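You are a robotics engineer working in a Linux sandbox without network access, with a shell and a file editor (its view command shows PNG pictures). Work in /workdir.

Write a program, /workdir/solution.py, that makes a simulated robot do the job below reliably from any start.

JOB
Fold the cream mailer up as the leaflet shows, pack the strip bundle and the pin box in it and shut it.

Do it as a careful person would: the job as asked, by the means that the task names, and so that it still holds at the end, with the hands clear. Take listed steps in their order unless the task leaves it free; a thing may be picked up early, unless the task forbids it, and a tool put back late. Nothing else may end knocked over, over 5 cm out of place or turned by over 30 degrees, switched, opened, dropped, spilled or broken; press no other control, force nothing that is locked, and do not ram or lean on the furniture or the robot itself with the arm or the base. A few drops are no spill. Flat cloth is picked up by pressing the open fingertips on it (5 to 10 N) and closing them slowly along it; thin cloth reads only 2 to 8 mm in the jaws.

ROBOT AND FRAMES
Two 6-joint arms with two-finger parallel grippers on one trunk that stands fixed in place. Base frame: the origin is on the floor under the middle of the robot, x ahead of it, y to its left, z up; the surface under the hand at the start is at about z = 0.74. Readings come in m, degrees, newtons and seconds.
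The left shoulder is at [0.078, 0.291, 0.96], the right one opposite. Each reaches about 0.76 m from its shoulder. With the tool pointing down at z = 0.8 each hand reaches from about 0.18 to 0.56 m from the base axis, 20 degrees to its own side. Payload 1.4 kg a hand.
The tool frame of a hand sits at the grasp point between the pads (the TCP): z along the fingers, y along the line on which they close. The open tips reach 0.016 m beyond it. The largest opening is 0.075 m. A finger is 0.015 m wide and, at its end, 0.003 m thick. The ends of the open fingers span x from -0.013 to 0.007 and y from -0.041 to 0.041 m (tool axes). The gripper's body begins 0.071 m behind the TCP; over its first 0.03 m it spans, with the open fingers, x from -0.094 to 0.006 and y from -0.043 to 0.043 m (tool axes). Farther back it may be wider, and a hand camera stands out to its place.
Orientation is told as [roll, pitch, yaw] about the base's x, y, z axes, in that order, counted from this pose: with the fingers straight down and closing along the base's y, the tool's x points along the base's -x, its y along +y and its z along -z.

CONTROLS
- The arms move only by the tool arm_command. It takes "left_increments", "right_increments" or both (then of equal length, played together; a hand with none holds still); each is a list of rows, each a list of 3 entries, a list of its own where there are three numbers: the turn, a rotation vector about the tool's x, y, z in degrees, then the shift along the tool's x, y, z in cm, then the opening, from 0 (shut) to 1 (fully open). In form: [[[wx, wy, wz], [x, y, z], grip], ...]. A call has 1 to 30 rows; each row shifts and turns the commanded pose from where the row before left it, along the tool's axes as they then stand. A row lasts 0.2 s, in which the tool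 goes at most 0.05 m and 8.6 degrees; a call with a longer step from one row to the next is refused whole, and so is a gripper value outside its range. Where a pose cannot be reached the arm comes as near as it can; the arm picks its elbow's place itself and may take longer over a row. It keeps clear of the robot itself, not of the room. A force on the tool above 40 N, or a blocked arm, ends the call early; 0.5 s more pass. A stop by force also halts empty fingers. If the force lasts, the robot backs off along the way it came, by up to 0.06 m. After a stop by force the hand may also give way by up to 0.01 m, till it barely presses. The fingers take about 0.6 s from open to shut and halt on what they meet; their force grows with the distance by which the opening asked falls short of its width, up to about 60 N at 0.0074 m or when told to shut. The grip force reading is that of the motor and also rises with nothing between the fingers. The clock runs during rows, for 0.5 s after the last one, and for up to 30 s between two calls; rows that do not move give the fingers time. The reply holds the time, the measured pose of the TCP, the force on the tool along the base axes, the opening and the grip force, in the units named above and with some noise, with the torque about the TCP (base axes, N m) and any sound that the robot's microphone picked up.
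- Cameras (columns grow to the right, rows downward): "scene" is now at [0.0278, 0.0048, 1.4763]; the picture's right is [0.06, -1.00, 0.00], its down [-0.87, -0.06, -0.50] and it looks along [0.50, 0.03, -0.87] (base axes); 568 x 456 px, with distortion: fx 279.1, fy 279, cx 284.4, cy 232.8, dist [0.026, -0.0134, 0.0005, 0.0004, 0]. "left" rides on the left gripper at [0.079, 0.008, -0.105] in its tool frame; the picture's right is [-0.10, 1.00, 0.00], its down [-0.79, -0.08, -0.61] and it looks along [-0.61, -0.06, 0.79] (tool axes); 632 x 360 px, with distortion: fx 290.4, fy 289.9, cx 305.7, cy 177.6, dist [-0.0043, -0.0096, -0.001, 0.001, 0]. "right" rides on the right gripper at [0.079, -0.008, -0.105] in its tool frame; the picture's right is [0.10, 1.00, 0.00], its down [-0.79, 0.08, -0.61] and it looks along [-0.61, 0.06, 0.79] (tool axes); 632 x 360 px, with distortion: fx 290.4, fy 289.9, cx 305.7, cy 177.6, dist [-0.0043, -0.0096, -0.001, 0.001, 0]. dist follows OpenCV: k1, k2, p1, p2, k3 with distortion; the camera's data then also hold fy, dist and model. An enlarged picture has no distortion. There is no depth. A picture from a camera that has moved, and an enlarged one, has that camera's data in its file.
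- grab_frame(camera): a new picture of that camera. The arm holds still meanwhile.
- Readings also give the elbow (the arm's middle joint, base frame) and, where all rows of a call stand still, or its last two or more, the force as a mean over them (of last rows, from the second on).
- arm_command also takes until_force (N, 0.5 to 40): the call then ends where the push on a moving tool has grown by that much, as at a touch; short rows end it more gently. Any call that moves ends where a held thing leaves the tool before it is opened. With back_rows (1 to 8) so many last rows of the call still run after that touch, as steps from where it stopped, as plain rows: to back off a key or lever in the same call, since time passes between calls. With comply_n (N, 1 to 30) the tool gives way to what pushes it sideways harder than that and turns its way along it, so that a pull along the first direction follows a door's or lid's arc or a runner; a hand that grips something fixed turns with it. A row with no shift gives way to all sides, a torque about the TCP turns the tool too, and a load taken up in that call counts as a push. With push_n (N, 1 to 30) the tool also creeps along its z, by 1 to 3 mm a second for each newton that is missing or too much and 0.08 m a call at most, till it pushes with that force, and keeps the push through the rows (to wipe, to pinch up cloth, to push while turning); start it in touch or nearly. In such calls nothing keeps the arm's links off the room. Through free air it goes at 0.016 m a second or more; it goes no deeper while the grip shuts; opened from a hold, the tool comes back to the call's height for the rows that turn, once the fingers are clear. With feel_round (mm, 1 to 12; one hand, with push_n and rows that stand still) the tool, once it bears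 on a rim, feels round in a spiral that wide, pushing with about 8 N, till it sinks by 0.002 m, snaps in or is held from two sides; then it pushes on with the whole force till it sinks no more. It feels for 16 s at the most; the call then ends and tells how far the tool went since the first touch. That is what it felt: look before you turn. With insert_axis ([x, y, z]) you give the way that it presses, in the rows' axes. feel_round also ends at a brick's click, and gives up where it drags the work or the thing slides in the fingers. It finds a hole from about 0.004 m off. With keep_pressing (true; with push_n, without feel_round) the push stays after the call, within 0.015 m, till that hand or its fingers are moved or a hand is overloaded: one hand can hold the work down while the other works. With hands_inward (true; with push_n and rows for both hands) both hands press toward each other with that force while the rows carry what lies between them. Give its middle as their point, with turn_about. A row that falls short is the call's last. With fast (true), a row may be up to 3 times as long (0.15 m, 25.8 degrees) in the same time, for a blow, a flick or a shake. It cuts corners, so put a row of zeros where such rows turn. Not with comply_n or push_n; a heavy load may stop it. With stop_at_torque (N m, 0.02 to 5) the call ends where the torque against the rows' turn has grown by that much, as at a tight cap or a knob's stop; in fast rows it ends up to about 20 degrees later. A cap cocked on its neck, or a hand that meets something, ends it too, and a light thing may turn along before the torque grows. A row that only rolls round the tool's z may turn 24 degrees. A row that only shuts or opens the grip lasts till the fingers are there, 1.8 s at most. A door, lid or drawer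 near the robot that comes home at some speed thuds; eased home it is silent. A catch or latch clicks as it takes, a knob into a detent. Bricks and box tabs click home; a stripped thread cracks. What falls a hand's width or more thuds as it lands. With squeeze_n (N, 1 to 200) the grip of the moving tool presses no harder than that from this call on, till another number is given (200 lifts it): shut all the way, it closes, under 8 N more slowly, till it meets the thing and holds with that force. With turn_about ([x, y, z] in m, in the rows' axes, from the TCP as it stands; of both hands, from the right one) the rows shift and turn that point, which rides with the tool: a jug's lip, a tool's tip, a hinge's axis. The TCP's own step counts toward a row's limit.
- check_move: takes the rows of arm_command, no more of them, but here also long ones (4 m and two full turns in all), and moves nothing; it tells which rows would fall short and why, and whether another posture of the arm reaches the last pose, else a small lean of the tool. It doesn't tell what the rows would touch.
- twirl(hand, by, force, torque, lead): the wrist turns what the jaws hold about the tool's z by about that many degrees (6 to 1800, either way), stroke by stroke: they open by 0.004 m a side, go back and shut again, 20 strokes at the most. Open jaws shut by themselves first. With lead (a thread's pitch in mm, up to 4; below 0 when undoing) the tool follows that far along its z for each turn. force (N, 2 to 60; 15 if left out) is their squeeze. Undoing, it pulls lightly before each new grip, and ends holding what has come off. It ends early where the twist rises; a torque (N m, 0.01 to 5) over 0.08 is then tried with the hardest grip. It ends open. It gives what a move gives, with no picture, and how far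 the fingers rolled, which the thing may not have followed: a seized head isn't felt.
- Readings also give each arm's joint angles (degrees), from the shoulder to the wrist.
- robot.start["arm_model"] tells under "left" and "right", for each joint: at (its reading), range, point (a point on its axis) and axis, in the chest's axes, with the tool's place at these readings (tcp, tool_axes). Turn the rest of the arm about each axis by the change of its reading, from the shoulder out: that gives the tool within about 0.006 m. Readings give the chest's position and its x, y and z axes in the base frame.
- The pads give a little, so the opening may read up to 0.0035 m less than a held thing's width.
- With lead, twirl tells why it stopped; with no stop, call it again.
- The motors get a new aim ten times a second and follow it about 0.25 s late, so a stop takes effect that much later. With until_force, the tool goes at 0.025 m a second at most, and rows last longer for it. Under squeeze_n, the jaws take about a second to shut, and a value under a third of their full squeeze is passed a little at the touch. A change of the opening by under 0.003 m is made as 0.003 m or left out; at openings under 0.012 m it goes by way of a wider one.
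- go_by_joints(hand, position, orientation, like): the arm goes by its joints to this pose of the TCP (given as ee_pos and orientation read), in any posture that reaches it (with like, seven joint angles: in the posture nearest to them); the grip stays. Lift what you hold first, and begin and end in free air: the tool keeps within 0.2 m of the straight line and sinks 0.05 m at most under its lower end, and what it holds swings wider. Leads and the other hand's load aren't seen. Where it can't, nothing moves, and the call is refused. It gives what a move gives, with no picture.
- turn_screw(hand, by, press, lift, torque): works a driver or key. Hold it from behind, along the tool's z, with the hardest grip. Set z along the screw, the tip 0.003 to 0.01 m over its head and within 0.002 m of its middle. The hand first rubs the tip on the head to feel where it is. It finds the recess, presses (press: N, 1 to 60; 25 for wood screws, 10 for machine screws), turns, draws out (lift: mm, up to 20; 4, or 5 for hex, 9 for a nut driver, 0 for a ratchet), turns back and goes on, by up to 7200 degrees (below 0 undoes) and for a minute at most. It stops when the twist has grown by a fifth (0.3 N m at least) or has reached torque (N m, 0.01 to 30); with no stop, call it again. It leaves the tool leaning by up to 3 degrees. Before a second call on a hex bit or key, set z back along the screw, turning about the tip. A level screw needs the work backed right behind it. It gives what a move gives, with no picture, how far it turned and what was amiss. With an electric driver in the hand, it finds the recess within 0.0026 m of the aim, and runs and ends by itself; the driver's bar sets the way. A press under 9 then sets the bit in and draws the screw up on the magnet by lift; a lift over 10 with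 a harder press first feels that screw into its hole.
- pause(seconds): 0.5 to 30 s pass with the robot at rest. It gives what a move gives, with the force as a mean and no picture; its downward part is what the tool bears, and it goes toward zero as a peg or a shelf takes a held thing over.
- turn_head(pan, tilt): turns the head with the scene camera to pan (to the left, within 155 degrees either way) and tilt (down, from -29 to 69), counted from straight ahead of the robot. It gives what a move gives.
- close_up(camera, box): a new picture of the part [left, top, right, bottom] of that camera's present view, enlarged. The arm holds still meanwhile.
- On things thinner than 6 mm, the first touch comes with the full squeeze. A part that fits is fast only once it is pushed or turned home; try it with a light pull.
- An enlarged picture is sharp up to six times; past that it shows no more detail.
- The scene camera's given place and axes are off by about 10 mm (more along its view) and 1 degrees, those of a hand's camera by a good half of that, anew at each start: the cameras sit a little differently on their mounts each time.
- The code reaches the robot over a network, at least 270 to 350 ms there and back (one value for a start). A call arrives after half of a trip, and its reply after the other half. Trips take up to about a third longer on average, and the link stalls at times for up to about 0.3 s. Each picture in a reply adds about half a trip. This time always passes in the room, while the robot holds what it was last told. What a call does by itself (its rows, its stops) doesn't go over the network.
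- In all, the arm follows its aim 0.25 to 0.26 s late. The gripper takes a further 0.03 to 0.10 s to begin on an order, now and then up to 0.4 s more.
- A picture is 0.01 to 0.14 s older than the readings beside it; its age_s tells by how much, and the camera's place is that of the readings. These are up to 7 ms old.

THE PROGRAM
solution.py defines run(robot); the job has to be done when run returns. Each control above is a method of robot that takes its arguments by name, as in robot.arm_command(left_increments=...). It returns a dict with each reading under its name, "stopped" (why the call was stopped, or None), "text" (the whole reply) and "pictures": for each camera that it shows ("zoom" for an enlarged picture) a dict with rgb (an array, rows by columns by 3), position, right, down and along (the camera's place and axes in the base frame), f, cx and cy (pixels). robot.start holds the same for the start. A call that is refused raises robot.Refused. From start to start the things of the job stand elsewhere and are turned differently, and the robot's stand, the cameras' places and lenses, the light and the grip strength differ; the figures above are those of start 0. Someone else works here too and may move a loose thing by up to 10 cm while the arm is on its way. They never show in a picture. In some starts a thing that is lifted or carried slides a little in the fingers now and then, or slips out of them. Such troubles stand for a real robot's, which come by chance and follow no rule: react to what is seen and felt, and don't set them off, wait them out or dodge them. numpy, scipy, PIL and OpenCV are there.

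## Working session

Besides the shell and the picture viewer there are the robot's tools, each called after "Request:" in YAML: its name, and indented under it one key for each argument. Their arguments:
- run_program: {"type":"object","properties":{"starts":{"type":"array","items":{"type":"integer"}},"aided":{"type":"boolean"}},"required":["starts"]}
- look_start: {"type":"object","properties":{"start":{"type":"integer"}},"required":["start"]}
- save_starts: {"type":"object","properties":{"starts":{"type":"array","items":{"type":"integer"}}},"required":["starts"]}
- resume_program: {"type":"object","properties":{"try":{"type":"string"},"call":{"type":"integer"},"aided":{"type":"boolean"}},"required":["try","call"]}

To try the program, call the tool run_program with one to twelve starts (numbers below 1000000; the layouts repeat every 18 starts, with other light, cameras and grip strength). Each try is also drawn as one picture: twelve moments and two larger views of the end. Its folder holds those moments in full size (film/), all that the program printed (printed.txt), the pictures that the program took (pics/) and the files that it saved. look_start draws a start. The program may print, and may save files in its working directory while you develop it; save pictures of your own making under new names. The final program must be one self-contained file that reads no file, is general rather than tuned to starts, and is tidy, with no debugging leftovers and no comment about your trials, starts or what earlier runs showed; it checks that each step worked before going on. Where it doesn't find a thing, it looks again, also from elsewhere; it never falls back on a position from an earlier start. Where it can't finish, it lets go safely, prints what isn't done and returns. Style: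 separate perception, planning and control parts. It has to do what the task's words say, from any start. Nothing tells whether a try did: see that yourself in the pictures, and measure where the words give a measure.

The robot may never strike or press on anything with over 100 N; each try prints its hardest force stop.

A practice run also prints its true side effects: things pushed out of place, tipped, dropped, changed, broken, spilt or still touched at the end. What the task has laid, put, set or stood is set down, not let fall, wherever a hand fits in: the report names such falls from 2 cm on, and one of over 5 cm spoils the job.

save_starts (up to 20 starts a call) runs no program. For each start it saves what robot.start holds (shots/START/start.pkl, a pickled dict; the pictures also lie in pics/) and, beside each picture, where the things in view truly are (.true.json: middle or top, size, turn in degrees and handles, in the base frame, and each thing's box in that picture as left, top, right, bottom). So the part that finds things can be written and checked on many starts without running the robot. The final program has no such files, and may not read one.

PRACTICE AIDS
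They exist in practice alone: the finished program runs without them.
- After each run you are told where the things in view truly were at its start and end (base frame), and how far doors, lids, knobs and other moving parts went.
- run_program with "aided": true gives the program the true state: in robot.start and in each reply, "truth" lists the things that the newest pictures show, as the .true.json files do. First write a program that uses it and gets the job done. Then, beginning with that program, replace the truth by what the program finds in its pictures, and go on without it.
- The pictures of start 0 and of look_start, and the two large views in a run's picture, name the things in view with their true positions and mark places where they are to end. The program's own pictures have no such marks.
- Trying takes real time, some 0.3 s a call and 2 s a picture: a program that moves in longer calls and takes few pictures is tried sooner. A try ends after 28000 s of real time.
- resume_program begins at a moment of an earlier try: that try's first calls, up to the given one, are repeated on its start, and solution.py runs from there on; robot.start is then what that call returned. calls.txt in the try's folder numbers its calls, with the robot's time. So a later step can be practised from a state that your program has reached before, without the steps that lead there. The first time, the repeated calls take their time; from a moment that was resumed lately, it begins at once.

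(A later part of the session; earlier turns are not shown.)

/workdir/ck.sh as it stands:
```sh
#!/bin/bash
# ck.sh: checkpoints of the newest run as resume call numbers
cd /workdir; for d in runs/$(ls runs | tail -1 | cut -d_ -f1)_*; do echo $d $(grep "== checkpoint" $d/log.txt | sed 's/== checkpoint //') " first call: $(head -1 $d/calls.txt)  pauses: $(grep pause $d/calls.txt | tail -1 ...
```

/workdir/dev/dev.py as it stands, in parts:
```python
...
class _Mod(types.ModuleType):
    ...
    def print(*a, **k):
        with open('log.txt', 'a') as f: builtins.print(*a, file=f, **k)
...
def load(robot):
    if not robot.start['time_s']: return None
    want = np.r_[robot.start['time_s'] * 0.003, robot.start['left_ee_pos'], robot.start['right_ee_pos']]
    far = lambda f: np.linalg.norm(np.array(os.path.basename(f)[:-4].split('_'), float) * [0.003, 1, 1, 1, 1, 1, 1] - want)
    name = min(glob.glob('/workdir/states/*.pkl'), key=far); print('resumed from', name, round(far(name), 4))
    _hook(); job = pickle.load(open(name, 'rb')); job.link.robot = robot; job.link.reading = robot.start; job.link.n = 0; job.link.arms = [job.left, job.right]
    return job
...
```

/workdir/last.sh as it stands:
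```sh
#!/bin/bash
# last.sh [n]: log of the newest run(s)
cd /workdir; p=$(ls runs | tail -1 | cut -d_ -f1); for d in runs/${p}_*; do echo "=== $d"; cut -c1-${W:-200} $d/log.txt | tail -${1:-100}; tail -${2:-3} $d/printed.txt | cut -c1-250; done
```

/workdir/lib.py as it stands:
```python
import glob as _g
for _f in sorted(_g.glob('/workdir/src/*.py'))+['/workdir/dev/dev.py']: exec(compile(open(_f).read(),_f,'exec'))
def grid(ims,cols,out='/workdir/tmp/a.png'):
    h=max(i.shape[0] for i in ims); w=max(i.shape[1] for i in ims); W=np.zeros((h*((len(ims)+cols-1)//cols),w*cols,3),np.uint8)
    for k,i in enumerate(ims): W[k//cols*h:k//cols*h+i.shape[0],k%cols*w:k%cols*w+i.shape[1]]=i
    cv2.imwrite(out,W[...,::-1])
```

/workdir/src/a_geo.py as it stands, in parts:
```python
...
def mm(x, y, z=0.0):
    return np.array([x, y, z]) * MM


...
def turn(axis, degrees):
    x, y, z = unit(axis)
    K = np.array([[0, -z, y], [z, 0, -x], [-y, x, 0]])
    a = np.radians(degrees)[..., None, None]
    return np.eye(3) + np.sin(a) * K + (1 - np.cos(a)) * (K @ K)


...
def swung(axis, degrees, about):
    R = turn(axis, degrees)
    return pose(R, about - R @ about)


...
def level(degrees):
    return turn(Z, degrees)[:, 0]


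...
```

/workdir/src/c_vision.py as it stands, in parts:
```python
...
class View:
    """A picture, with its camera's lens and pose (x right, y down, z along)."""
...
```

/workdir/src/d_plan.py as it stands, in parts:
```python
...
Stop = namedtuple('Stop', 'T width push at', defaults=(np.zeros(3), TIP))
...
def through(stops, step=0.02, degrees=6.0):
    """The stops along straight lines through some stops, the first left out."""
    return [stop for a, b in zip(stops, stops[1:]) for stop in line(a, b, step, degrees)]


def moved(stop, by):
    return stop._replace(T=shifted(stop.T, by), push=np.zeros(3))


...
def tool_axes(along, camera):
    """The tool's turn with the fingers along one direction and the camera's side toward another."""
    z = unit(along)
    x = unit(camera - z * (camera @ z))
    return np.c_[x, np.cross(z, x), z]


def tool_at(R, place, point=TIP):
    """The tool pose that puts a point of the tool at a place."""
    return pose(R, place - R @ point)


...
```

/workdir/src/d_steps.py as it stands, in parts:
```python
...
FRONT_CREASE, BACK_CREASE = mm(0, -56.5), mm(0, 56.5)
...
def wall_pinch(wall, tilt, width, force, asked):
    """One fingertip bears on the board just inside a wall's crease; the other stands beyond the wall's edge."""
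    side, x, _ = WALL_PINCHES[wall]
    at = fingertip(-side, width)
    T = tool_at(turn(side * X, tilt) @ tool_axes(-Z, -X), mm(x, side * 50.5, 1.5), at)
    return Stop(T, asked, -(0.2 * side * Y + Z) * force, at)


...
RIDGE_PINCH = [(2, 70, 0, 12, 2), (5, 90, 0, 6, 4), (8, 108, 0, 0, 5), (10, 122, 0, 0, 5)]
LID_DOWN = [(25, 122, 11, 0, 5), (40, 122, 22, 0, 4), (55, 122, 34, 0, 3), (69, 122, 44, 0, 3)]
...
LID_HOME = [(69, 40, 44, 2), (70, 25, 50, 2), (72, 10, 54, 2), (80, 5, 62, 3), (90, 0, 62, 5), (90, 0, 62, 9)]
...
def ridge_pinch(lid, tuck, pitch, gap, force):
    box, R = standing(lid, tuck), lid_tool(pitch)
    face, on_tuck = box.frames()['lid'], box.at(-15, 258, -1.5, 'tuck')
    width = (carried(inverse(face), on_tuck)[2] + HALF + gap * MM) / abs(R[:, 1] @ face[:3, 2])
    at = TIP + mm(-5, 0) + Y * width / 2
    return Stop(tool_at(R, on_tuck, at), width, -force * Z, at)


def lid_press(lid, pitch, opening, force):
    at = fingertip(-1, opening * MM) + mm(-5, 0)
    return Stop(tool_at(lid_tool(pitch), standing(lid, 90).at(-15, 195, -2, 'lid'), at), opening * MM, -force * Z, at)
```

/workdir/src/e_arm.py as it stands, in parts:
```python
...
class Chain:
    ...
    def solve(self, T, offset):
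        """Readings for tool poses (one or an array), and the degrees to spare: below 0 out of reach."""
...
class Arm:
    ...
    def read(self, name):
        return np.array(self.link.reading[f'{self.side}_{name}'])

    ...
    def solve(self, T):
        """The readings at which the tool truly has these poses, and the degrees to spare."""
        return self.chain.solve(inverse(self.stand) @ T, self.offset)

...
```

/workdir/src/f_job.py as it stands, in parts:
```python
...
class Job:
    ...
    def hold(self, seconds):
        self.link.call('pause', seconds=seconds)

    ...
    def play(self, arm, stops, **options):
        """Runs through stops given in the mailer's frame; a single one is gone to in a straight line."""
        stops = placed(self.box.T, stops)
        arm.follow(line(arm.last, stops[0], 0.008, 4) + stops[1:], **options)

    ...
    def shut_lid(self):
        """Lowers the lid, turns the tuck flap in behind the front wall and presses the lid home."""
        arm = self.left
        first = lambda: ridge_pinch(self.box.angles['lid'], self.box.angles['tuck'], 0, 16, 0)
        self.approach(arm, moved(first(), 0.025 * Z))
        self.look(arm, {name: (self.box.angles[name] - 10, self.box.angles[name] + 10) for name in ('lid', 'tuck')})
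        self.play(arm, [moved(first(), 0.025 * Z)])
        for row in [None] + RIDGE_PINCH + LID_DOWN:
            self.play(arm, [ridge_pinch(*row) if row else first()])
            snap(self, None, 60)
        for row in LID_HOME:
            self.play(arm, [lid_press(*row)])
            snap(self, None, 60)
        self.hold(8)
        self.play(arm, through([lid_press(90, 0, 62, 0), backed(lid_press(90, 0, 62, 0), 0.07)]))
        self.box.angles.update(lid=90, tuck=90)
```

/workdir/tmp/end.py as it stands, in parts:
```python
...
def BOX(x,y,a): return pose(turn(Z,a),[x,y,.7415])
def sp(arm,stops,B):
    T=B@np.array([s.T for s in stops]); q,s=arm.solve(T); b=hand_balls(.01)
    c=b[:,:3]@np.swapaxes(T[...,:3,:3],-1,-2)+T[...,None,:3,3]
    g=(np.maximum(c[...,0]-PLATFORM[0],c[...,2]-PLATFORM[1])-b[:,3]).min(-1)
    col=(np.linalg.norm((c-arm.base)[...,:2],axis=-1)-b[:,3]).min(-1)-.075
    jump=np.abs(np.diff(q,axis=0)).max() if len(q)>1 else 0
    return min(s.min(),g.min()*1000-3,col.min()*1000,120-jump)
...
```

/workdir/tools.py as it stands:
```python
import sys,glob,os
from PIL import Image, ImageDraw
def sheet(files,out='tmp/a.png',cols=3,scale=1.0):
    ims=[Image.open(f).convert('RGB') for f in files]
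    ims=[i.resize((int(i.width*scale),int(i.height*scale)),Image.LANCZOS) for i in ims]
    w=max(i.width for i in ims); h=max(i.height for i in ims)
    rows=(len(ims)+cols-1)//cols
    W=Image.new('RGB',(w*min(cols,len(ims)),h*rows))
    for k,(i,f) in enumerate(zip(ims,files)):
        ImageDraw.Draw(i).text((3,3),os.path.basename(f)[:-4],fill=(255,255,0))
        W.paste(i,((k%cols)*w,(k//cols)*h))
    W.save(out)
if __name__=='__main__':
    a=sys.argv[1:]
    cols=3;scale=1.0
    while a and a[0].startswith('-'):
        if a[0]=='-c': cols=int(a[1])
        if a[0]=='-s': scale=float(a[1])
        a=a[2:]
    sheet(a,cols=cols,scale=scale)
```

```bash
cd /workdir && W=200 ./last.sh 70; ./ck.sh; d=runs/$(ls runs | tail -1); python3 tools.py -c 4 -s 0.6 $(ls $d/pics/*zoom.png | tail -16)
```

```text
=== runs/058_start12
resumed from /workdir/states/576.2_0.4401_0.2633_0.9840_0.4345_0.0442_0.8855.pkl 0.0004
    look l [(60, 93)] [-0.08 -0.76 -1.33 -0.16] lid=-0(-0) tuck=48(48)
  5 l1224      miss [ 1.  -0.1 -0.7] [ 0.2 -0.1  0. ] F [-6.4 -0.8 -1.9] w 0.0409 g 0.0 front=90 back=90 tuck=48 wing+=97 wing-=96 | [0.435, 0.192, 0.741] -101.0 t0
  6 l1226      miss [-0.   0.1 -0.2] [0.2 0.7 0. ] F [7.4 0.2 1.1] w 0.0409 g 0.0 front=90 back=90 tuck=55 wing+=97 wing-=96 | [0.435, 0.192, 0.741] -101.0 t0
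  8 l1226      miss [-1.4  0.3 -2.8] [ 0.4  0.6 -0.2] F [ 5.  -0.9  3.2] w 0.0441 g 0.3 front=90 back=90 lid=4 tuck=73 wing+=97 wing-=96 | [0.435, 0.192, 0.741] -101.0 t0
 10 l1226      miss [-3.2  1.3 -3.9] [ 0.6  0.8 -0.3] F [4.4 0.1 3.4] w 0.0413 g 0.3 front=90 back=90 lid=8 tuck=92 wing+=97 wing-=96 | [0.435, 0.192, 0.741] -101.0 t0
 12 l1226      miss [-4.9  2.  -2.5] [ 0.8  1.4 -0.2] F [3.7 0.2 5.1] w 0.0333 g 0.5 front=90 back=91 lid=12 tuck=108 wing+=97 wing-=96 | [0.435, 0.192, 0.741] -101.0 t0
 14 l1226      miss [-4.6  2.  -2.9] [ 0.8  0.9 -0.3] F [-2.8 -0.3  5. ] w 0.0304 g 1.4 front=90 back=91 lid=11 tuck=122 wing+=97 wing-=96 | [0.435, 0.192, 0.741] -101.0 t0
 16 l1226      miss [ 1.   0.4 -1.5] [ 0.2 -0.1 -0.2] F [ 5.6 -0.7  3.3] w 0.0308 g 2.2 front=90 back=91 lid=21 tuck=126 wing+=97 wing-=96 | [0.435, 0.192, 0.741] -101.0 t0
 18 l1226      miss [2.  0.4 2.2] [ 0.3 -0.6 -0.3] F [3.1 0.8 5.4] w 0.0308 g 3.4 front=90 back=91 lid=35 tuck=124 wing+=97 wing-=96 | [0.435, 0.192, 0.741] -101.0 t0
 20 l1226      miss [-2.2  0.4 -0.5] [ 0.3  0.4 -0.1] F [1.7 0.5 4. ] w 0.0308 g 3.4 front=90 back=91 lid=54 tuck=122 wing+=96 wing-=96 | [0.436, 0.192, 0.741] -101.0 t0
 22 l1226      miss [-4.7 -0.  -5.7] [ 0.3  1.1 -0.3] F [ 0.1 -0.8  5.5] w 0.0308 g 3.9 front=90 back=91 lid=72 tuck=116 wing+=96 wing-=96 | [0.438, 0.191, 0.741] -101.0 t0
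 24 l1229      miss [1.1 0.8 1. ] [ 0.1 -0.3 -0.1] F [-0.2 -0.5 -3.5] w 0.0444 g 0.2 front=89 back=91 lid=68 tuck=103 wing+=96 wing-=96 | [0.44, 0.191, 0.742] -101.0 t0
 26 l1229      miss [3.  0.9 0.2] [ 0.  -0.6  0. ] F [-3.2  0.7  2.8] w 0.0508 g 0.4 front=89 back=91 lid=67 tuck=103 wing+=96 wing-=96 | [0.44, 0.192, 0.741] -101.0 t0
 28 l1229      miss [4.5 0.6 1.2] [ 0.1 -0.9  0.3] F [-1.3  2.6  3.7] w 0.0536 g 0.0 front=89 back=91 lid=68 tuck=103 wing+=96 wing-=96 | [0.44, 0.192, 0.741] -101.0 t0
 30 l1229      miss [ 4.3  0.7 -2. ] [ 0.2 -0.8  0.2] F [-2.6 -0.1  2.2] w 0.0626 g 0.2 front=89 back=91 lid=77 tuck=100 wing+=96 wing-=96 | [0.44, 0.192, 0.741] -101.0 t0
 32 l1229      miss [ 1.6  2.6 -5.6] [ 1.2 -0.2  0.1] F [-1.7  0.6  2.7] w 0.0626 g 0.4 front=89 back=91 lid=91 tuck=89 wing+=96 wing-=96 | [0.438, 0.193, 0.741] -101.0 t0
 34 l1229      miss [ 1.3  3.2 -6.7] [1.6 0.  0.2] F [-4.  -0.4  5.8] w 0.0626 g 0.5 front=89 back=91 lid=91 tuck=88 wing+=96 wing-=96 | [0.438, 0.193, 0.741] -101.0 t0
 37 l1232      miss [-1.4  1.9 -1.9] [ 0.6  0.2 -0.2] F [ 0.5 -0.4 -1.9] w 0.0626 g 0.1 front=89 back=91 lid=91 tuck=88 wing+=96 wing-=96 | [0.437, 0.193, 0.741] -101.0 t0
 39            miss [-1.4  0.1  1. ] [0.1 0.  0.2] F [3.3 1.6 1.1] w 0.0749 g 0.1 front=89 lid=91 tuck=88 wing-=96 | [0.437, 0.193, 0.741] -101.0 t0
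 41            miss [-2.5 -0.1  0.6] [0.1 0.1 0.3] F [ 2.2  0.8 -0.2] w 0.0749 g 0.0 front=89 lid=91 tuck=88 wing-=96 | [0.437, 0.193, 0.741] -101.0 t0
runs/058_start12  first call: 1 2.2 s arm_command  pauses: 168 172 185 195 199 205 210 220 226 232 268 272 
```

View /workdir/tmp/a.png

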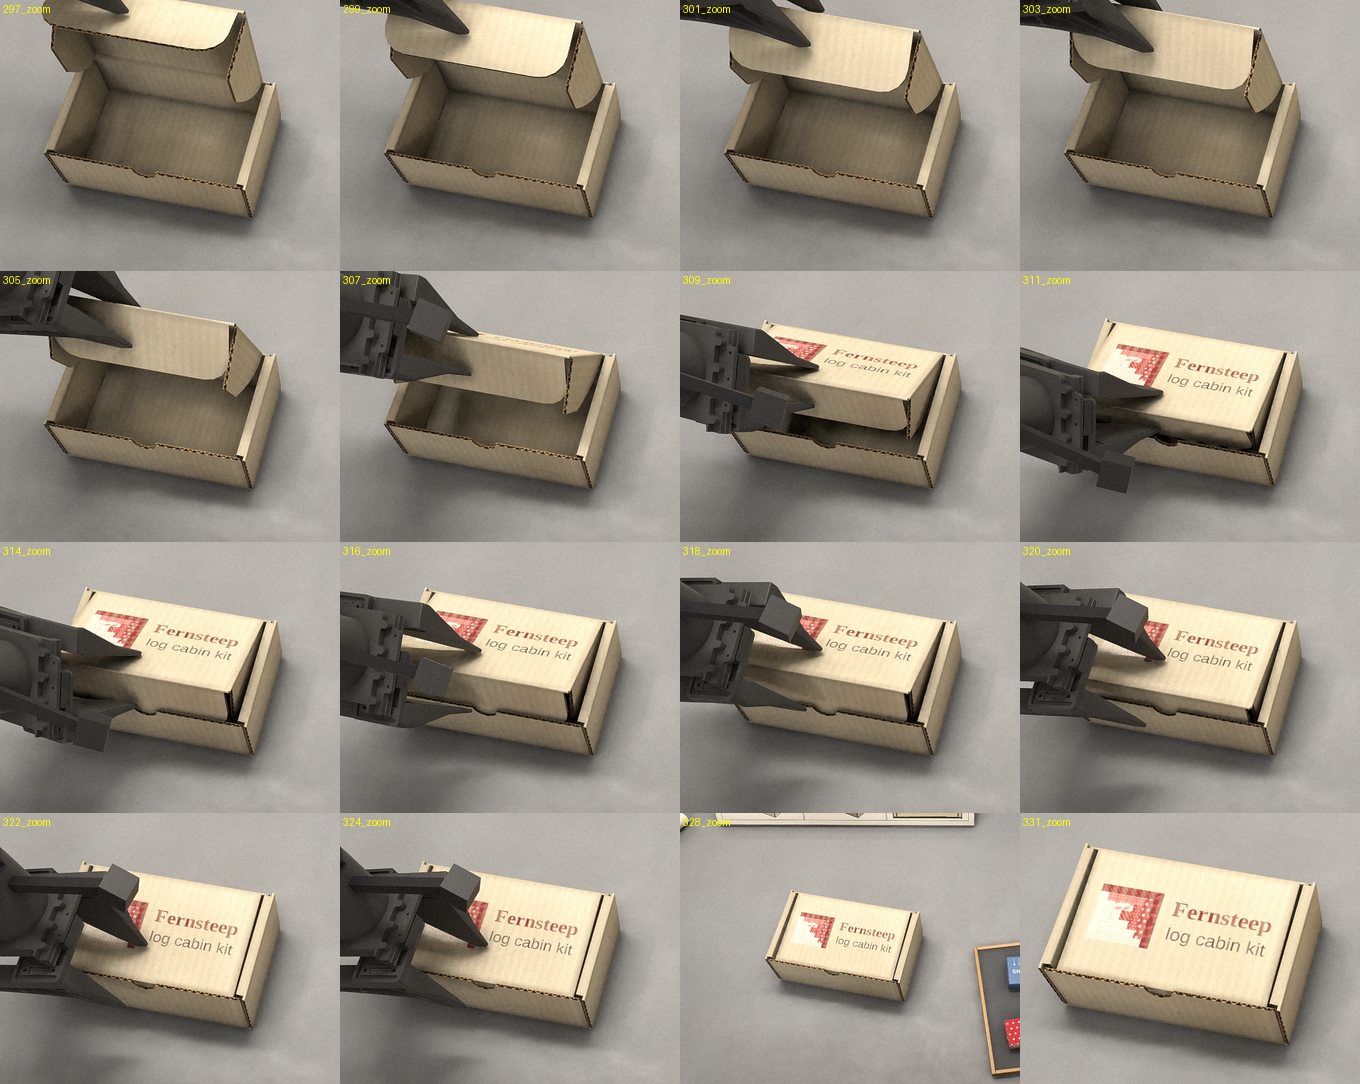

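```bash
cd /workdir
python3 - <<'E'
s=open('/workdir/src/f_job.py').read()
a=s.index("        self.play(arm, [moved(first(), 0.025 * Z)])"); b=s.index("        self.hold(8)")
s=s[:a]+'''        self.play(arm, through([moved(first(), 0.025 * Z), first()] + [ridge_pinch(*row) for row in RIDGE_PINCH + LID_DOWN], 0.005, 3))
        self.play(arm, [stop for row in LID_HOME for stop in [lid_press(*row)] * 2][:2] + through([lid_press(*row) for row in LID_HOME], 0.005, 3))
'''+s[b:]
open('/workdir/src/f_job.py','w').write(s)
E
cat tmp/top2.py; ls shots/0 shots/0/pics; python3 -c "
import json;print(json.load(open('shots/0/pics/000_scene.true.json'))[:1] if isinstance(json.load(open('shots/0/pics/000_scene.true.json')),list) else open('shots/0/pics/000_scene.true.json').read()[:600])"
```

```text
exec(open('/workdir/lib.py').read())
ims=[]
for k in range(18):
    s=pickle.load(open(f'/workdir/shots/{k}/start.pkl','rb')); v=View(s['pictures']['scene'])
    res=0.004
    xs=np.arange(.95,.05,-res); ys=np.arange(.80,-.50,-res)
    G=np.stack(np.meshgrid(xs,ys,indexing='ij'),-1); G=np.dstack([G,np.full(G.shape[:2],.74)])
    uv=v.project(G).astype(np.float32)
    im=cv2.remap(v.rgb,uv[...,0],uv[...,1],cv2.INTER_LINEAR)
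    for x in (.2,.4,.6,.8):
        for y in (-.4,-.2,0,.2,.4,.6): cv2.circle(im,(int((.8-y)/res),int((.95-x)/res)),1 if (x,y)!=(.4,0) else 3,(255,0,255),-1)
    cv2.putText(im,str(k),(3,14),0,.5,(255,255,0),2); ims.append(im)
grid(ims,5)
shots/0:
pics
start.pkl

shots/0/pics:
000_left.json
000_left.png
000_left.true.json
000_right.json
000_right.png
000_right.true.json
000_scene.json
000_scene.png
000_scene.true.json
{"time_s": 0.0, "things": [{"name": "cream mailer", "centre": [0.307, 0.161, 0.741], "size": [0.186, 0.113, 0.003], "yaw": -86.0, "tilt": 0, "foot_top_z": [0.74, 0.743], "box": [199, 253, 271, 293]}, {"name": "strip bundle", "centre": [0.25, -0.2, 0.756], "size": [0.115, 0.038, 0.017], "yaw": 88.0, "tilt": 0, "foot_top_z": [0.748, 0.765], "box": [350, 288, 399, 309]}, {"name": "cream mailer inside", "top": [0.311, 0.162, 0.743], "size": [0.142, 0.086], "yaw": -86.0}, {"name": "pin box", "centre": [0.34, -0.203, 0.756], "size": [0.075, 0.045, 0.017], "yaw": 81.0, "tilt": 0, "foot_top_z": [0.748
```

```bash
cd /workdir && python3 tmp/top2.py; python3 - <<'E'
import json
for k in range(18):
    t={x['name']:x for x in json.load(open(f'/workdir/shots/{k}/pics/000_scene.true.json'))['things']}
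    f=lambda n:(*t[n]['centre'][:2],t[n]['yaw']) if n in t else None
    print(k,f('cream mailer'),f('strip bundle'),f('pin box'),[n for n in t if 'mailer' not in n][2:])
E
```

```text
0 (0.307, 0.161, -86.0) (0.25, -0.2, 88.0) (0.34, -0.203, 81.0) []
1 (0.453, 0.214, -110.0) (0.465, -0.153, -76.0) (0.377, -0.175, -83.0) []
2 (0.408, 0.201, 61.0) (0.37, -0.144, 113.0) (0.453, -0.108, 106.0) []
3 (0.464, 0.073, 5.0) (0.38, -0.204, 105.0) (0.467, -0.181, 98.0) ['black order tray']
4 (0.327, 0.281, -105.0) (0.379, -0.071, -15.0) (0.356, -0.158, -22.0) []
5 (0.453, 0.243, -5.0) (0.362, -0.114, 153.0) (0.403, -0.034, 146.0) []
6 (0.508, 0.181, 74.0) (0.49, -0.152, -31.0) (0.444, -0.229, -38.0) []
7 (0.429, 0.177, -87.0) (0.494, -0.152, -78.0) (0.405, -0.17, -85.0) ['black order tray']
8 (0.345, 0.287, -81.0) (0.272, -0.118, 133.0) (0.337, -0.055, 126.0) ['black order tray']
9 (0.446, 0.044, -14.0) (0.518, -0.251, -41.0) (0.459, -0.319, -48.0) ['black order tray']
10 (0.317, 0.181, -25.0) (0.265, -0.171, 105.0) (0.352, -0.147, 98.0) ['black order tray']
11 (0.47, 0.144, -21.0) (0.501, -0.158, -35.0) (0.449, -0.232, -42.0) ['black order tray']
12 (0.396, 0.21, 9.0) (0.318, -0.092, 101.0) (0.406, -0.074, 94.0) []
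13 (0.359, 0.182, -30.0) (0.409, -0.133, -95.0) (0.319, -0.125, -102.0) []
14 (0.474, 0.283, 10.0) (0.447, -0.03, 90.0) (0.537, -0.03, 83.0) []
15 (0.33, 0.17, -126.0) (0.324, -0.154, -35.0) (0.273, -0.229, -42.0) ['black order tray']
16 (0.365, 0.235, -33.0) (0.405, -0.117, -153.0) (0.364, -0.037, -160.0) []
17 (0.432, 0.253, 24.0) (0.418, -0.074, -153.0) (0.376, 0.006, -160.0) []
```

View /workdir/tmp/a.png

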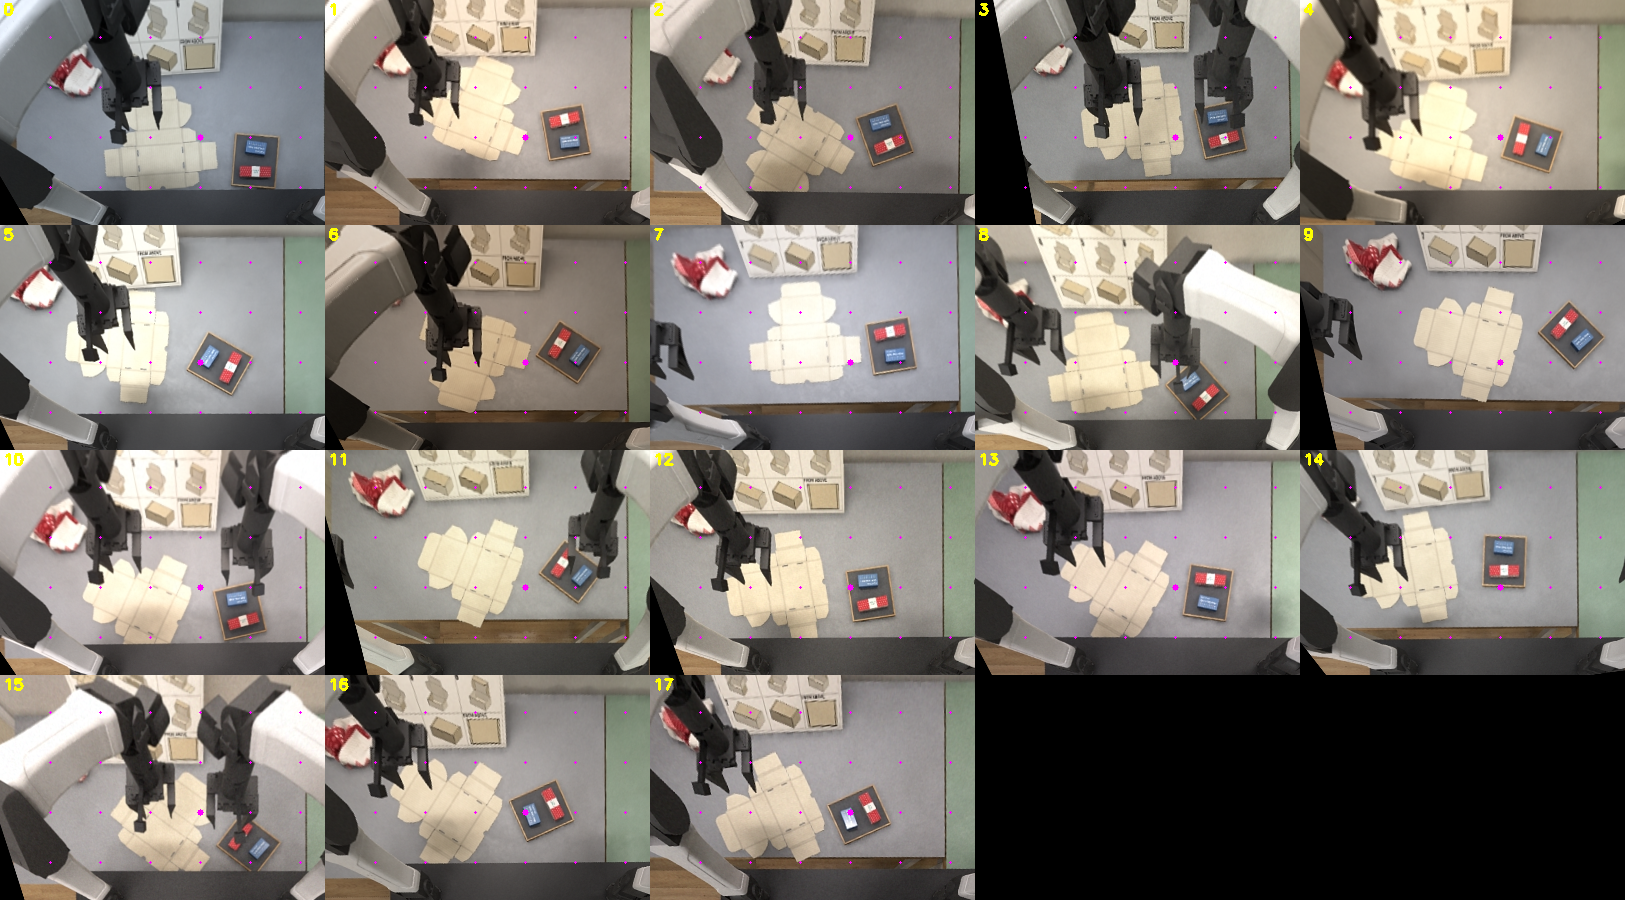

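```bash
cd /workdir && cat tmp/opt.py | head -30; cat > tmp/q.py <<'E'
from lib import *
exec(open('tmp/end.py').read())
def lf(back,x0,y0,slant,cam=-1,w=0.0,out=0):
    R_=turn(Z,slant)@tool_axes(-Y,cam*X)
    return Stop(swung(X,back,BACK_CREASE)@tool_at(R_,mm(x0,y0)),w)
def polar(r,d,rel): 
    p=L.base+r*level(d); return BOX(p[0],p[1],d+rel)
def best(stops,r): 
    v=[(round(sp(L,stops,polar(r,-10,rel))),rel) for rel in range(-40,41,5)]; return max(v)
print('pinch', [best([wall_pinch('front',t,.065,0,.065) for t in (-3,30,58)]+[wall_pinch('back',t,.06,0,.06) for t in (-3,30,58)],r) for r in (.28,.31,.34,.37,.40,.43)])
for x0,y0,slant in ((-68,205,22),(-68,205,10),(-68,205,35),(0,212,0),(0,212,10),(0,212,20),(40,212,0),(40,212,10),(68,208,0),(68,208,-15),(68,208,10)):
    st=[lf(b,x0,y0,slant) for b in (25,48,70,90,110,135,156)]
    print(x0,y0,slant,[best(st,r) for r in (.28,.31,.34,.37,.40,.43)], L.solve(polar(.34,-10,best(st,.34)[1])@np.array([s.T for s in st]))[1].round())
E
python3 tmp/q.py
```

```text
exec(open('/workdir/tmp/ikmap.py').read())
from functools import lru_cache
@lru_cache(None)
def hp(w): return surface(hand_parts(w),0.004)
def tree(angles,only=None,skip=()):
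    fr=Mailer(np.eye(4),angles).frames()
    return cKDTree(np.vstack([carried(fr[n],CLOUD[n]) for n in NAMES if n not in skip and (only is None or n in only)]))
def gap(T,w,tr,far=0.0,cap=.02):
    p=hp(w)
    if far: p=p[np.linalg.norm((p-TIP)*[1,0,1],axis=1)>far]
    p=carried(T,p); return min(tr.query(p,distance_upper_bound=cap)[0].min(),cap,p[:,2].min()+HALF)*1000
def spare(ch,stops,places,w=0.0):
    Ts=np.array([s.T for s in stops]); B=np.array([pose(turn(Z,a),[x,y,.7415]) for x,y,a in places])
    T=B[:,None]@Ts; q,s=ch.solve(T,0); b=hand_balls(w)
    c=b[:,:3]@np.swapaxes(T[...,:3,:3],-1,-2)+T[...,None,:3,3]
    g=(np.maximum(c[...,0]-PLATFORM[0],c[...,2]-PLATFORM[1])-b[:,3]).min(-1)
    return np.minimum(s,g*1000-3).min()
def climb(f,x0,sd,n=400,seed=0):
    rng=np.random.default_rng(seed); x=np.array(x0,float); best=f(x)
    for i in range(n):
        y=x+rng.normal(size=len(x))*sd*rng.choice([1,.4,.15]); v=f(y)
        if v>best: x,best=y,v
    return x.round(),round(best,1)
pinch [(-14, 40), (5, -40), (9, -20), (31, 5), (32, 0), (29, 5)]
-68 205 22 [(-44, 25), (-26, 10), (2, 10), (0, 10), (-3, 10), (-6, 5)] [ 5. 33. 47. 43. 47. 29.  2.]
-68 205 10 [(-33, 30), (-5, 10), (-9, 10), (-14, 10), (-22, 10), (-33, 5)] [-6. 20. 35. 39. 34. 16. -9.]
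-68 205 35 [(-57, 25), (-43, 10), (-14, 10), (16, 10), (20, 10), (19, 10)] [19. 36. 34. 30. 35. 34. 16.]
0 212 0 [(-22, 10), (-29, 10), (-39, 10), (-46, 10), (-71, 10), (-98, 10)] [-38.   2.  18.  22.  18.  -2. -39.]
0 212 10 [(-12, 10), (-15, 10), (-23, 10), (-33, 10), (-43, 10), (-68, 10)] [-18.  16.  31.  35.  31.  11. -23.]
0 212 20 [(-2, 10), (-2, 10), (-6, 10), (-11, 10), (-24, 5), (-33, 10)] [-2. 30. 44. 48. 44. 26. -6.]
40 212 0 [(-39, 10), (-38, 10), (-50, 10), (-76, 10), (-103, 10), (-129, 10)] [-44.  -6.  13.  18.  12. -12. -50.]
40 212 10 [(-18, 10), (-24, 10), (-32, 10), (-47, 10), (-72, 10), (-98, 10)] [-31.  12.  28.  32.  28.   7. -32.]
68 208 0 [(-38, 10), (-44, 10), (-70, 10), (-96, 10), (-123, 10), (-150, 10)] [-64. -18.   9.  14.   8. -23. -70.]
68 208 -15 [(-58, 10), (-79, 10), (-106, 10), (-134, 10), (-162, 10), (-190, 10)] [-101.  -50.  -24.  -22.  -24.  -58. -106.]
68 208 10 [(-25, 10), (-32, 10), (-40, 10), (-65, 10), (-91, 10), (-117, 10)] [-33.   9.  26.  30.  25.   4. -40.]
```

```bash
cd /workdir
cat > tmp/q.py <<'E'
from lib import *
ims=[]
for k in (0,4,6,7,11,15):
    s=pickle.load(open(f'/workdir/shots/{k}/start.pkl','rb')); row=[]
    for cam in ('scene','left'):
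        v=View(s['pictures'][cam]); sm=cv2.GaussianBlur(v.rgb.astype(np.float32),(0,0),1.0)
        t=np.log((sm[...,0]+25)/(sm[...,2]+25)); m=np.median(t)
        g=np.clip(128+(t-m)*600,0,255).astype(np.uint8)
        row.append(cv2.resize(np.dstack([g]*3),None,fx=.6,fy=.6)); print(k,cam,round(m,3),end='; ')
    ims+=row
grid(ims,4)
E
python3 tmp/q.py
```

```text
0 scene -0.063; 0 left 0.023; 4 scene 0.211; 4 left 0.107; 6 scene 0.191; 6 left 0.142; 7 scene 0.023; 7 left 0.004; 11 scene 0.114; 11 left 0.062; 15 scene 0.091; 15 left 0.067; 
```

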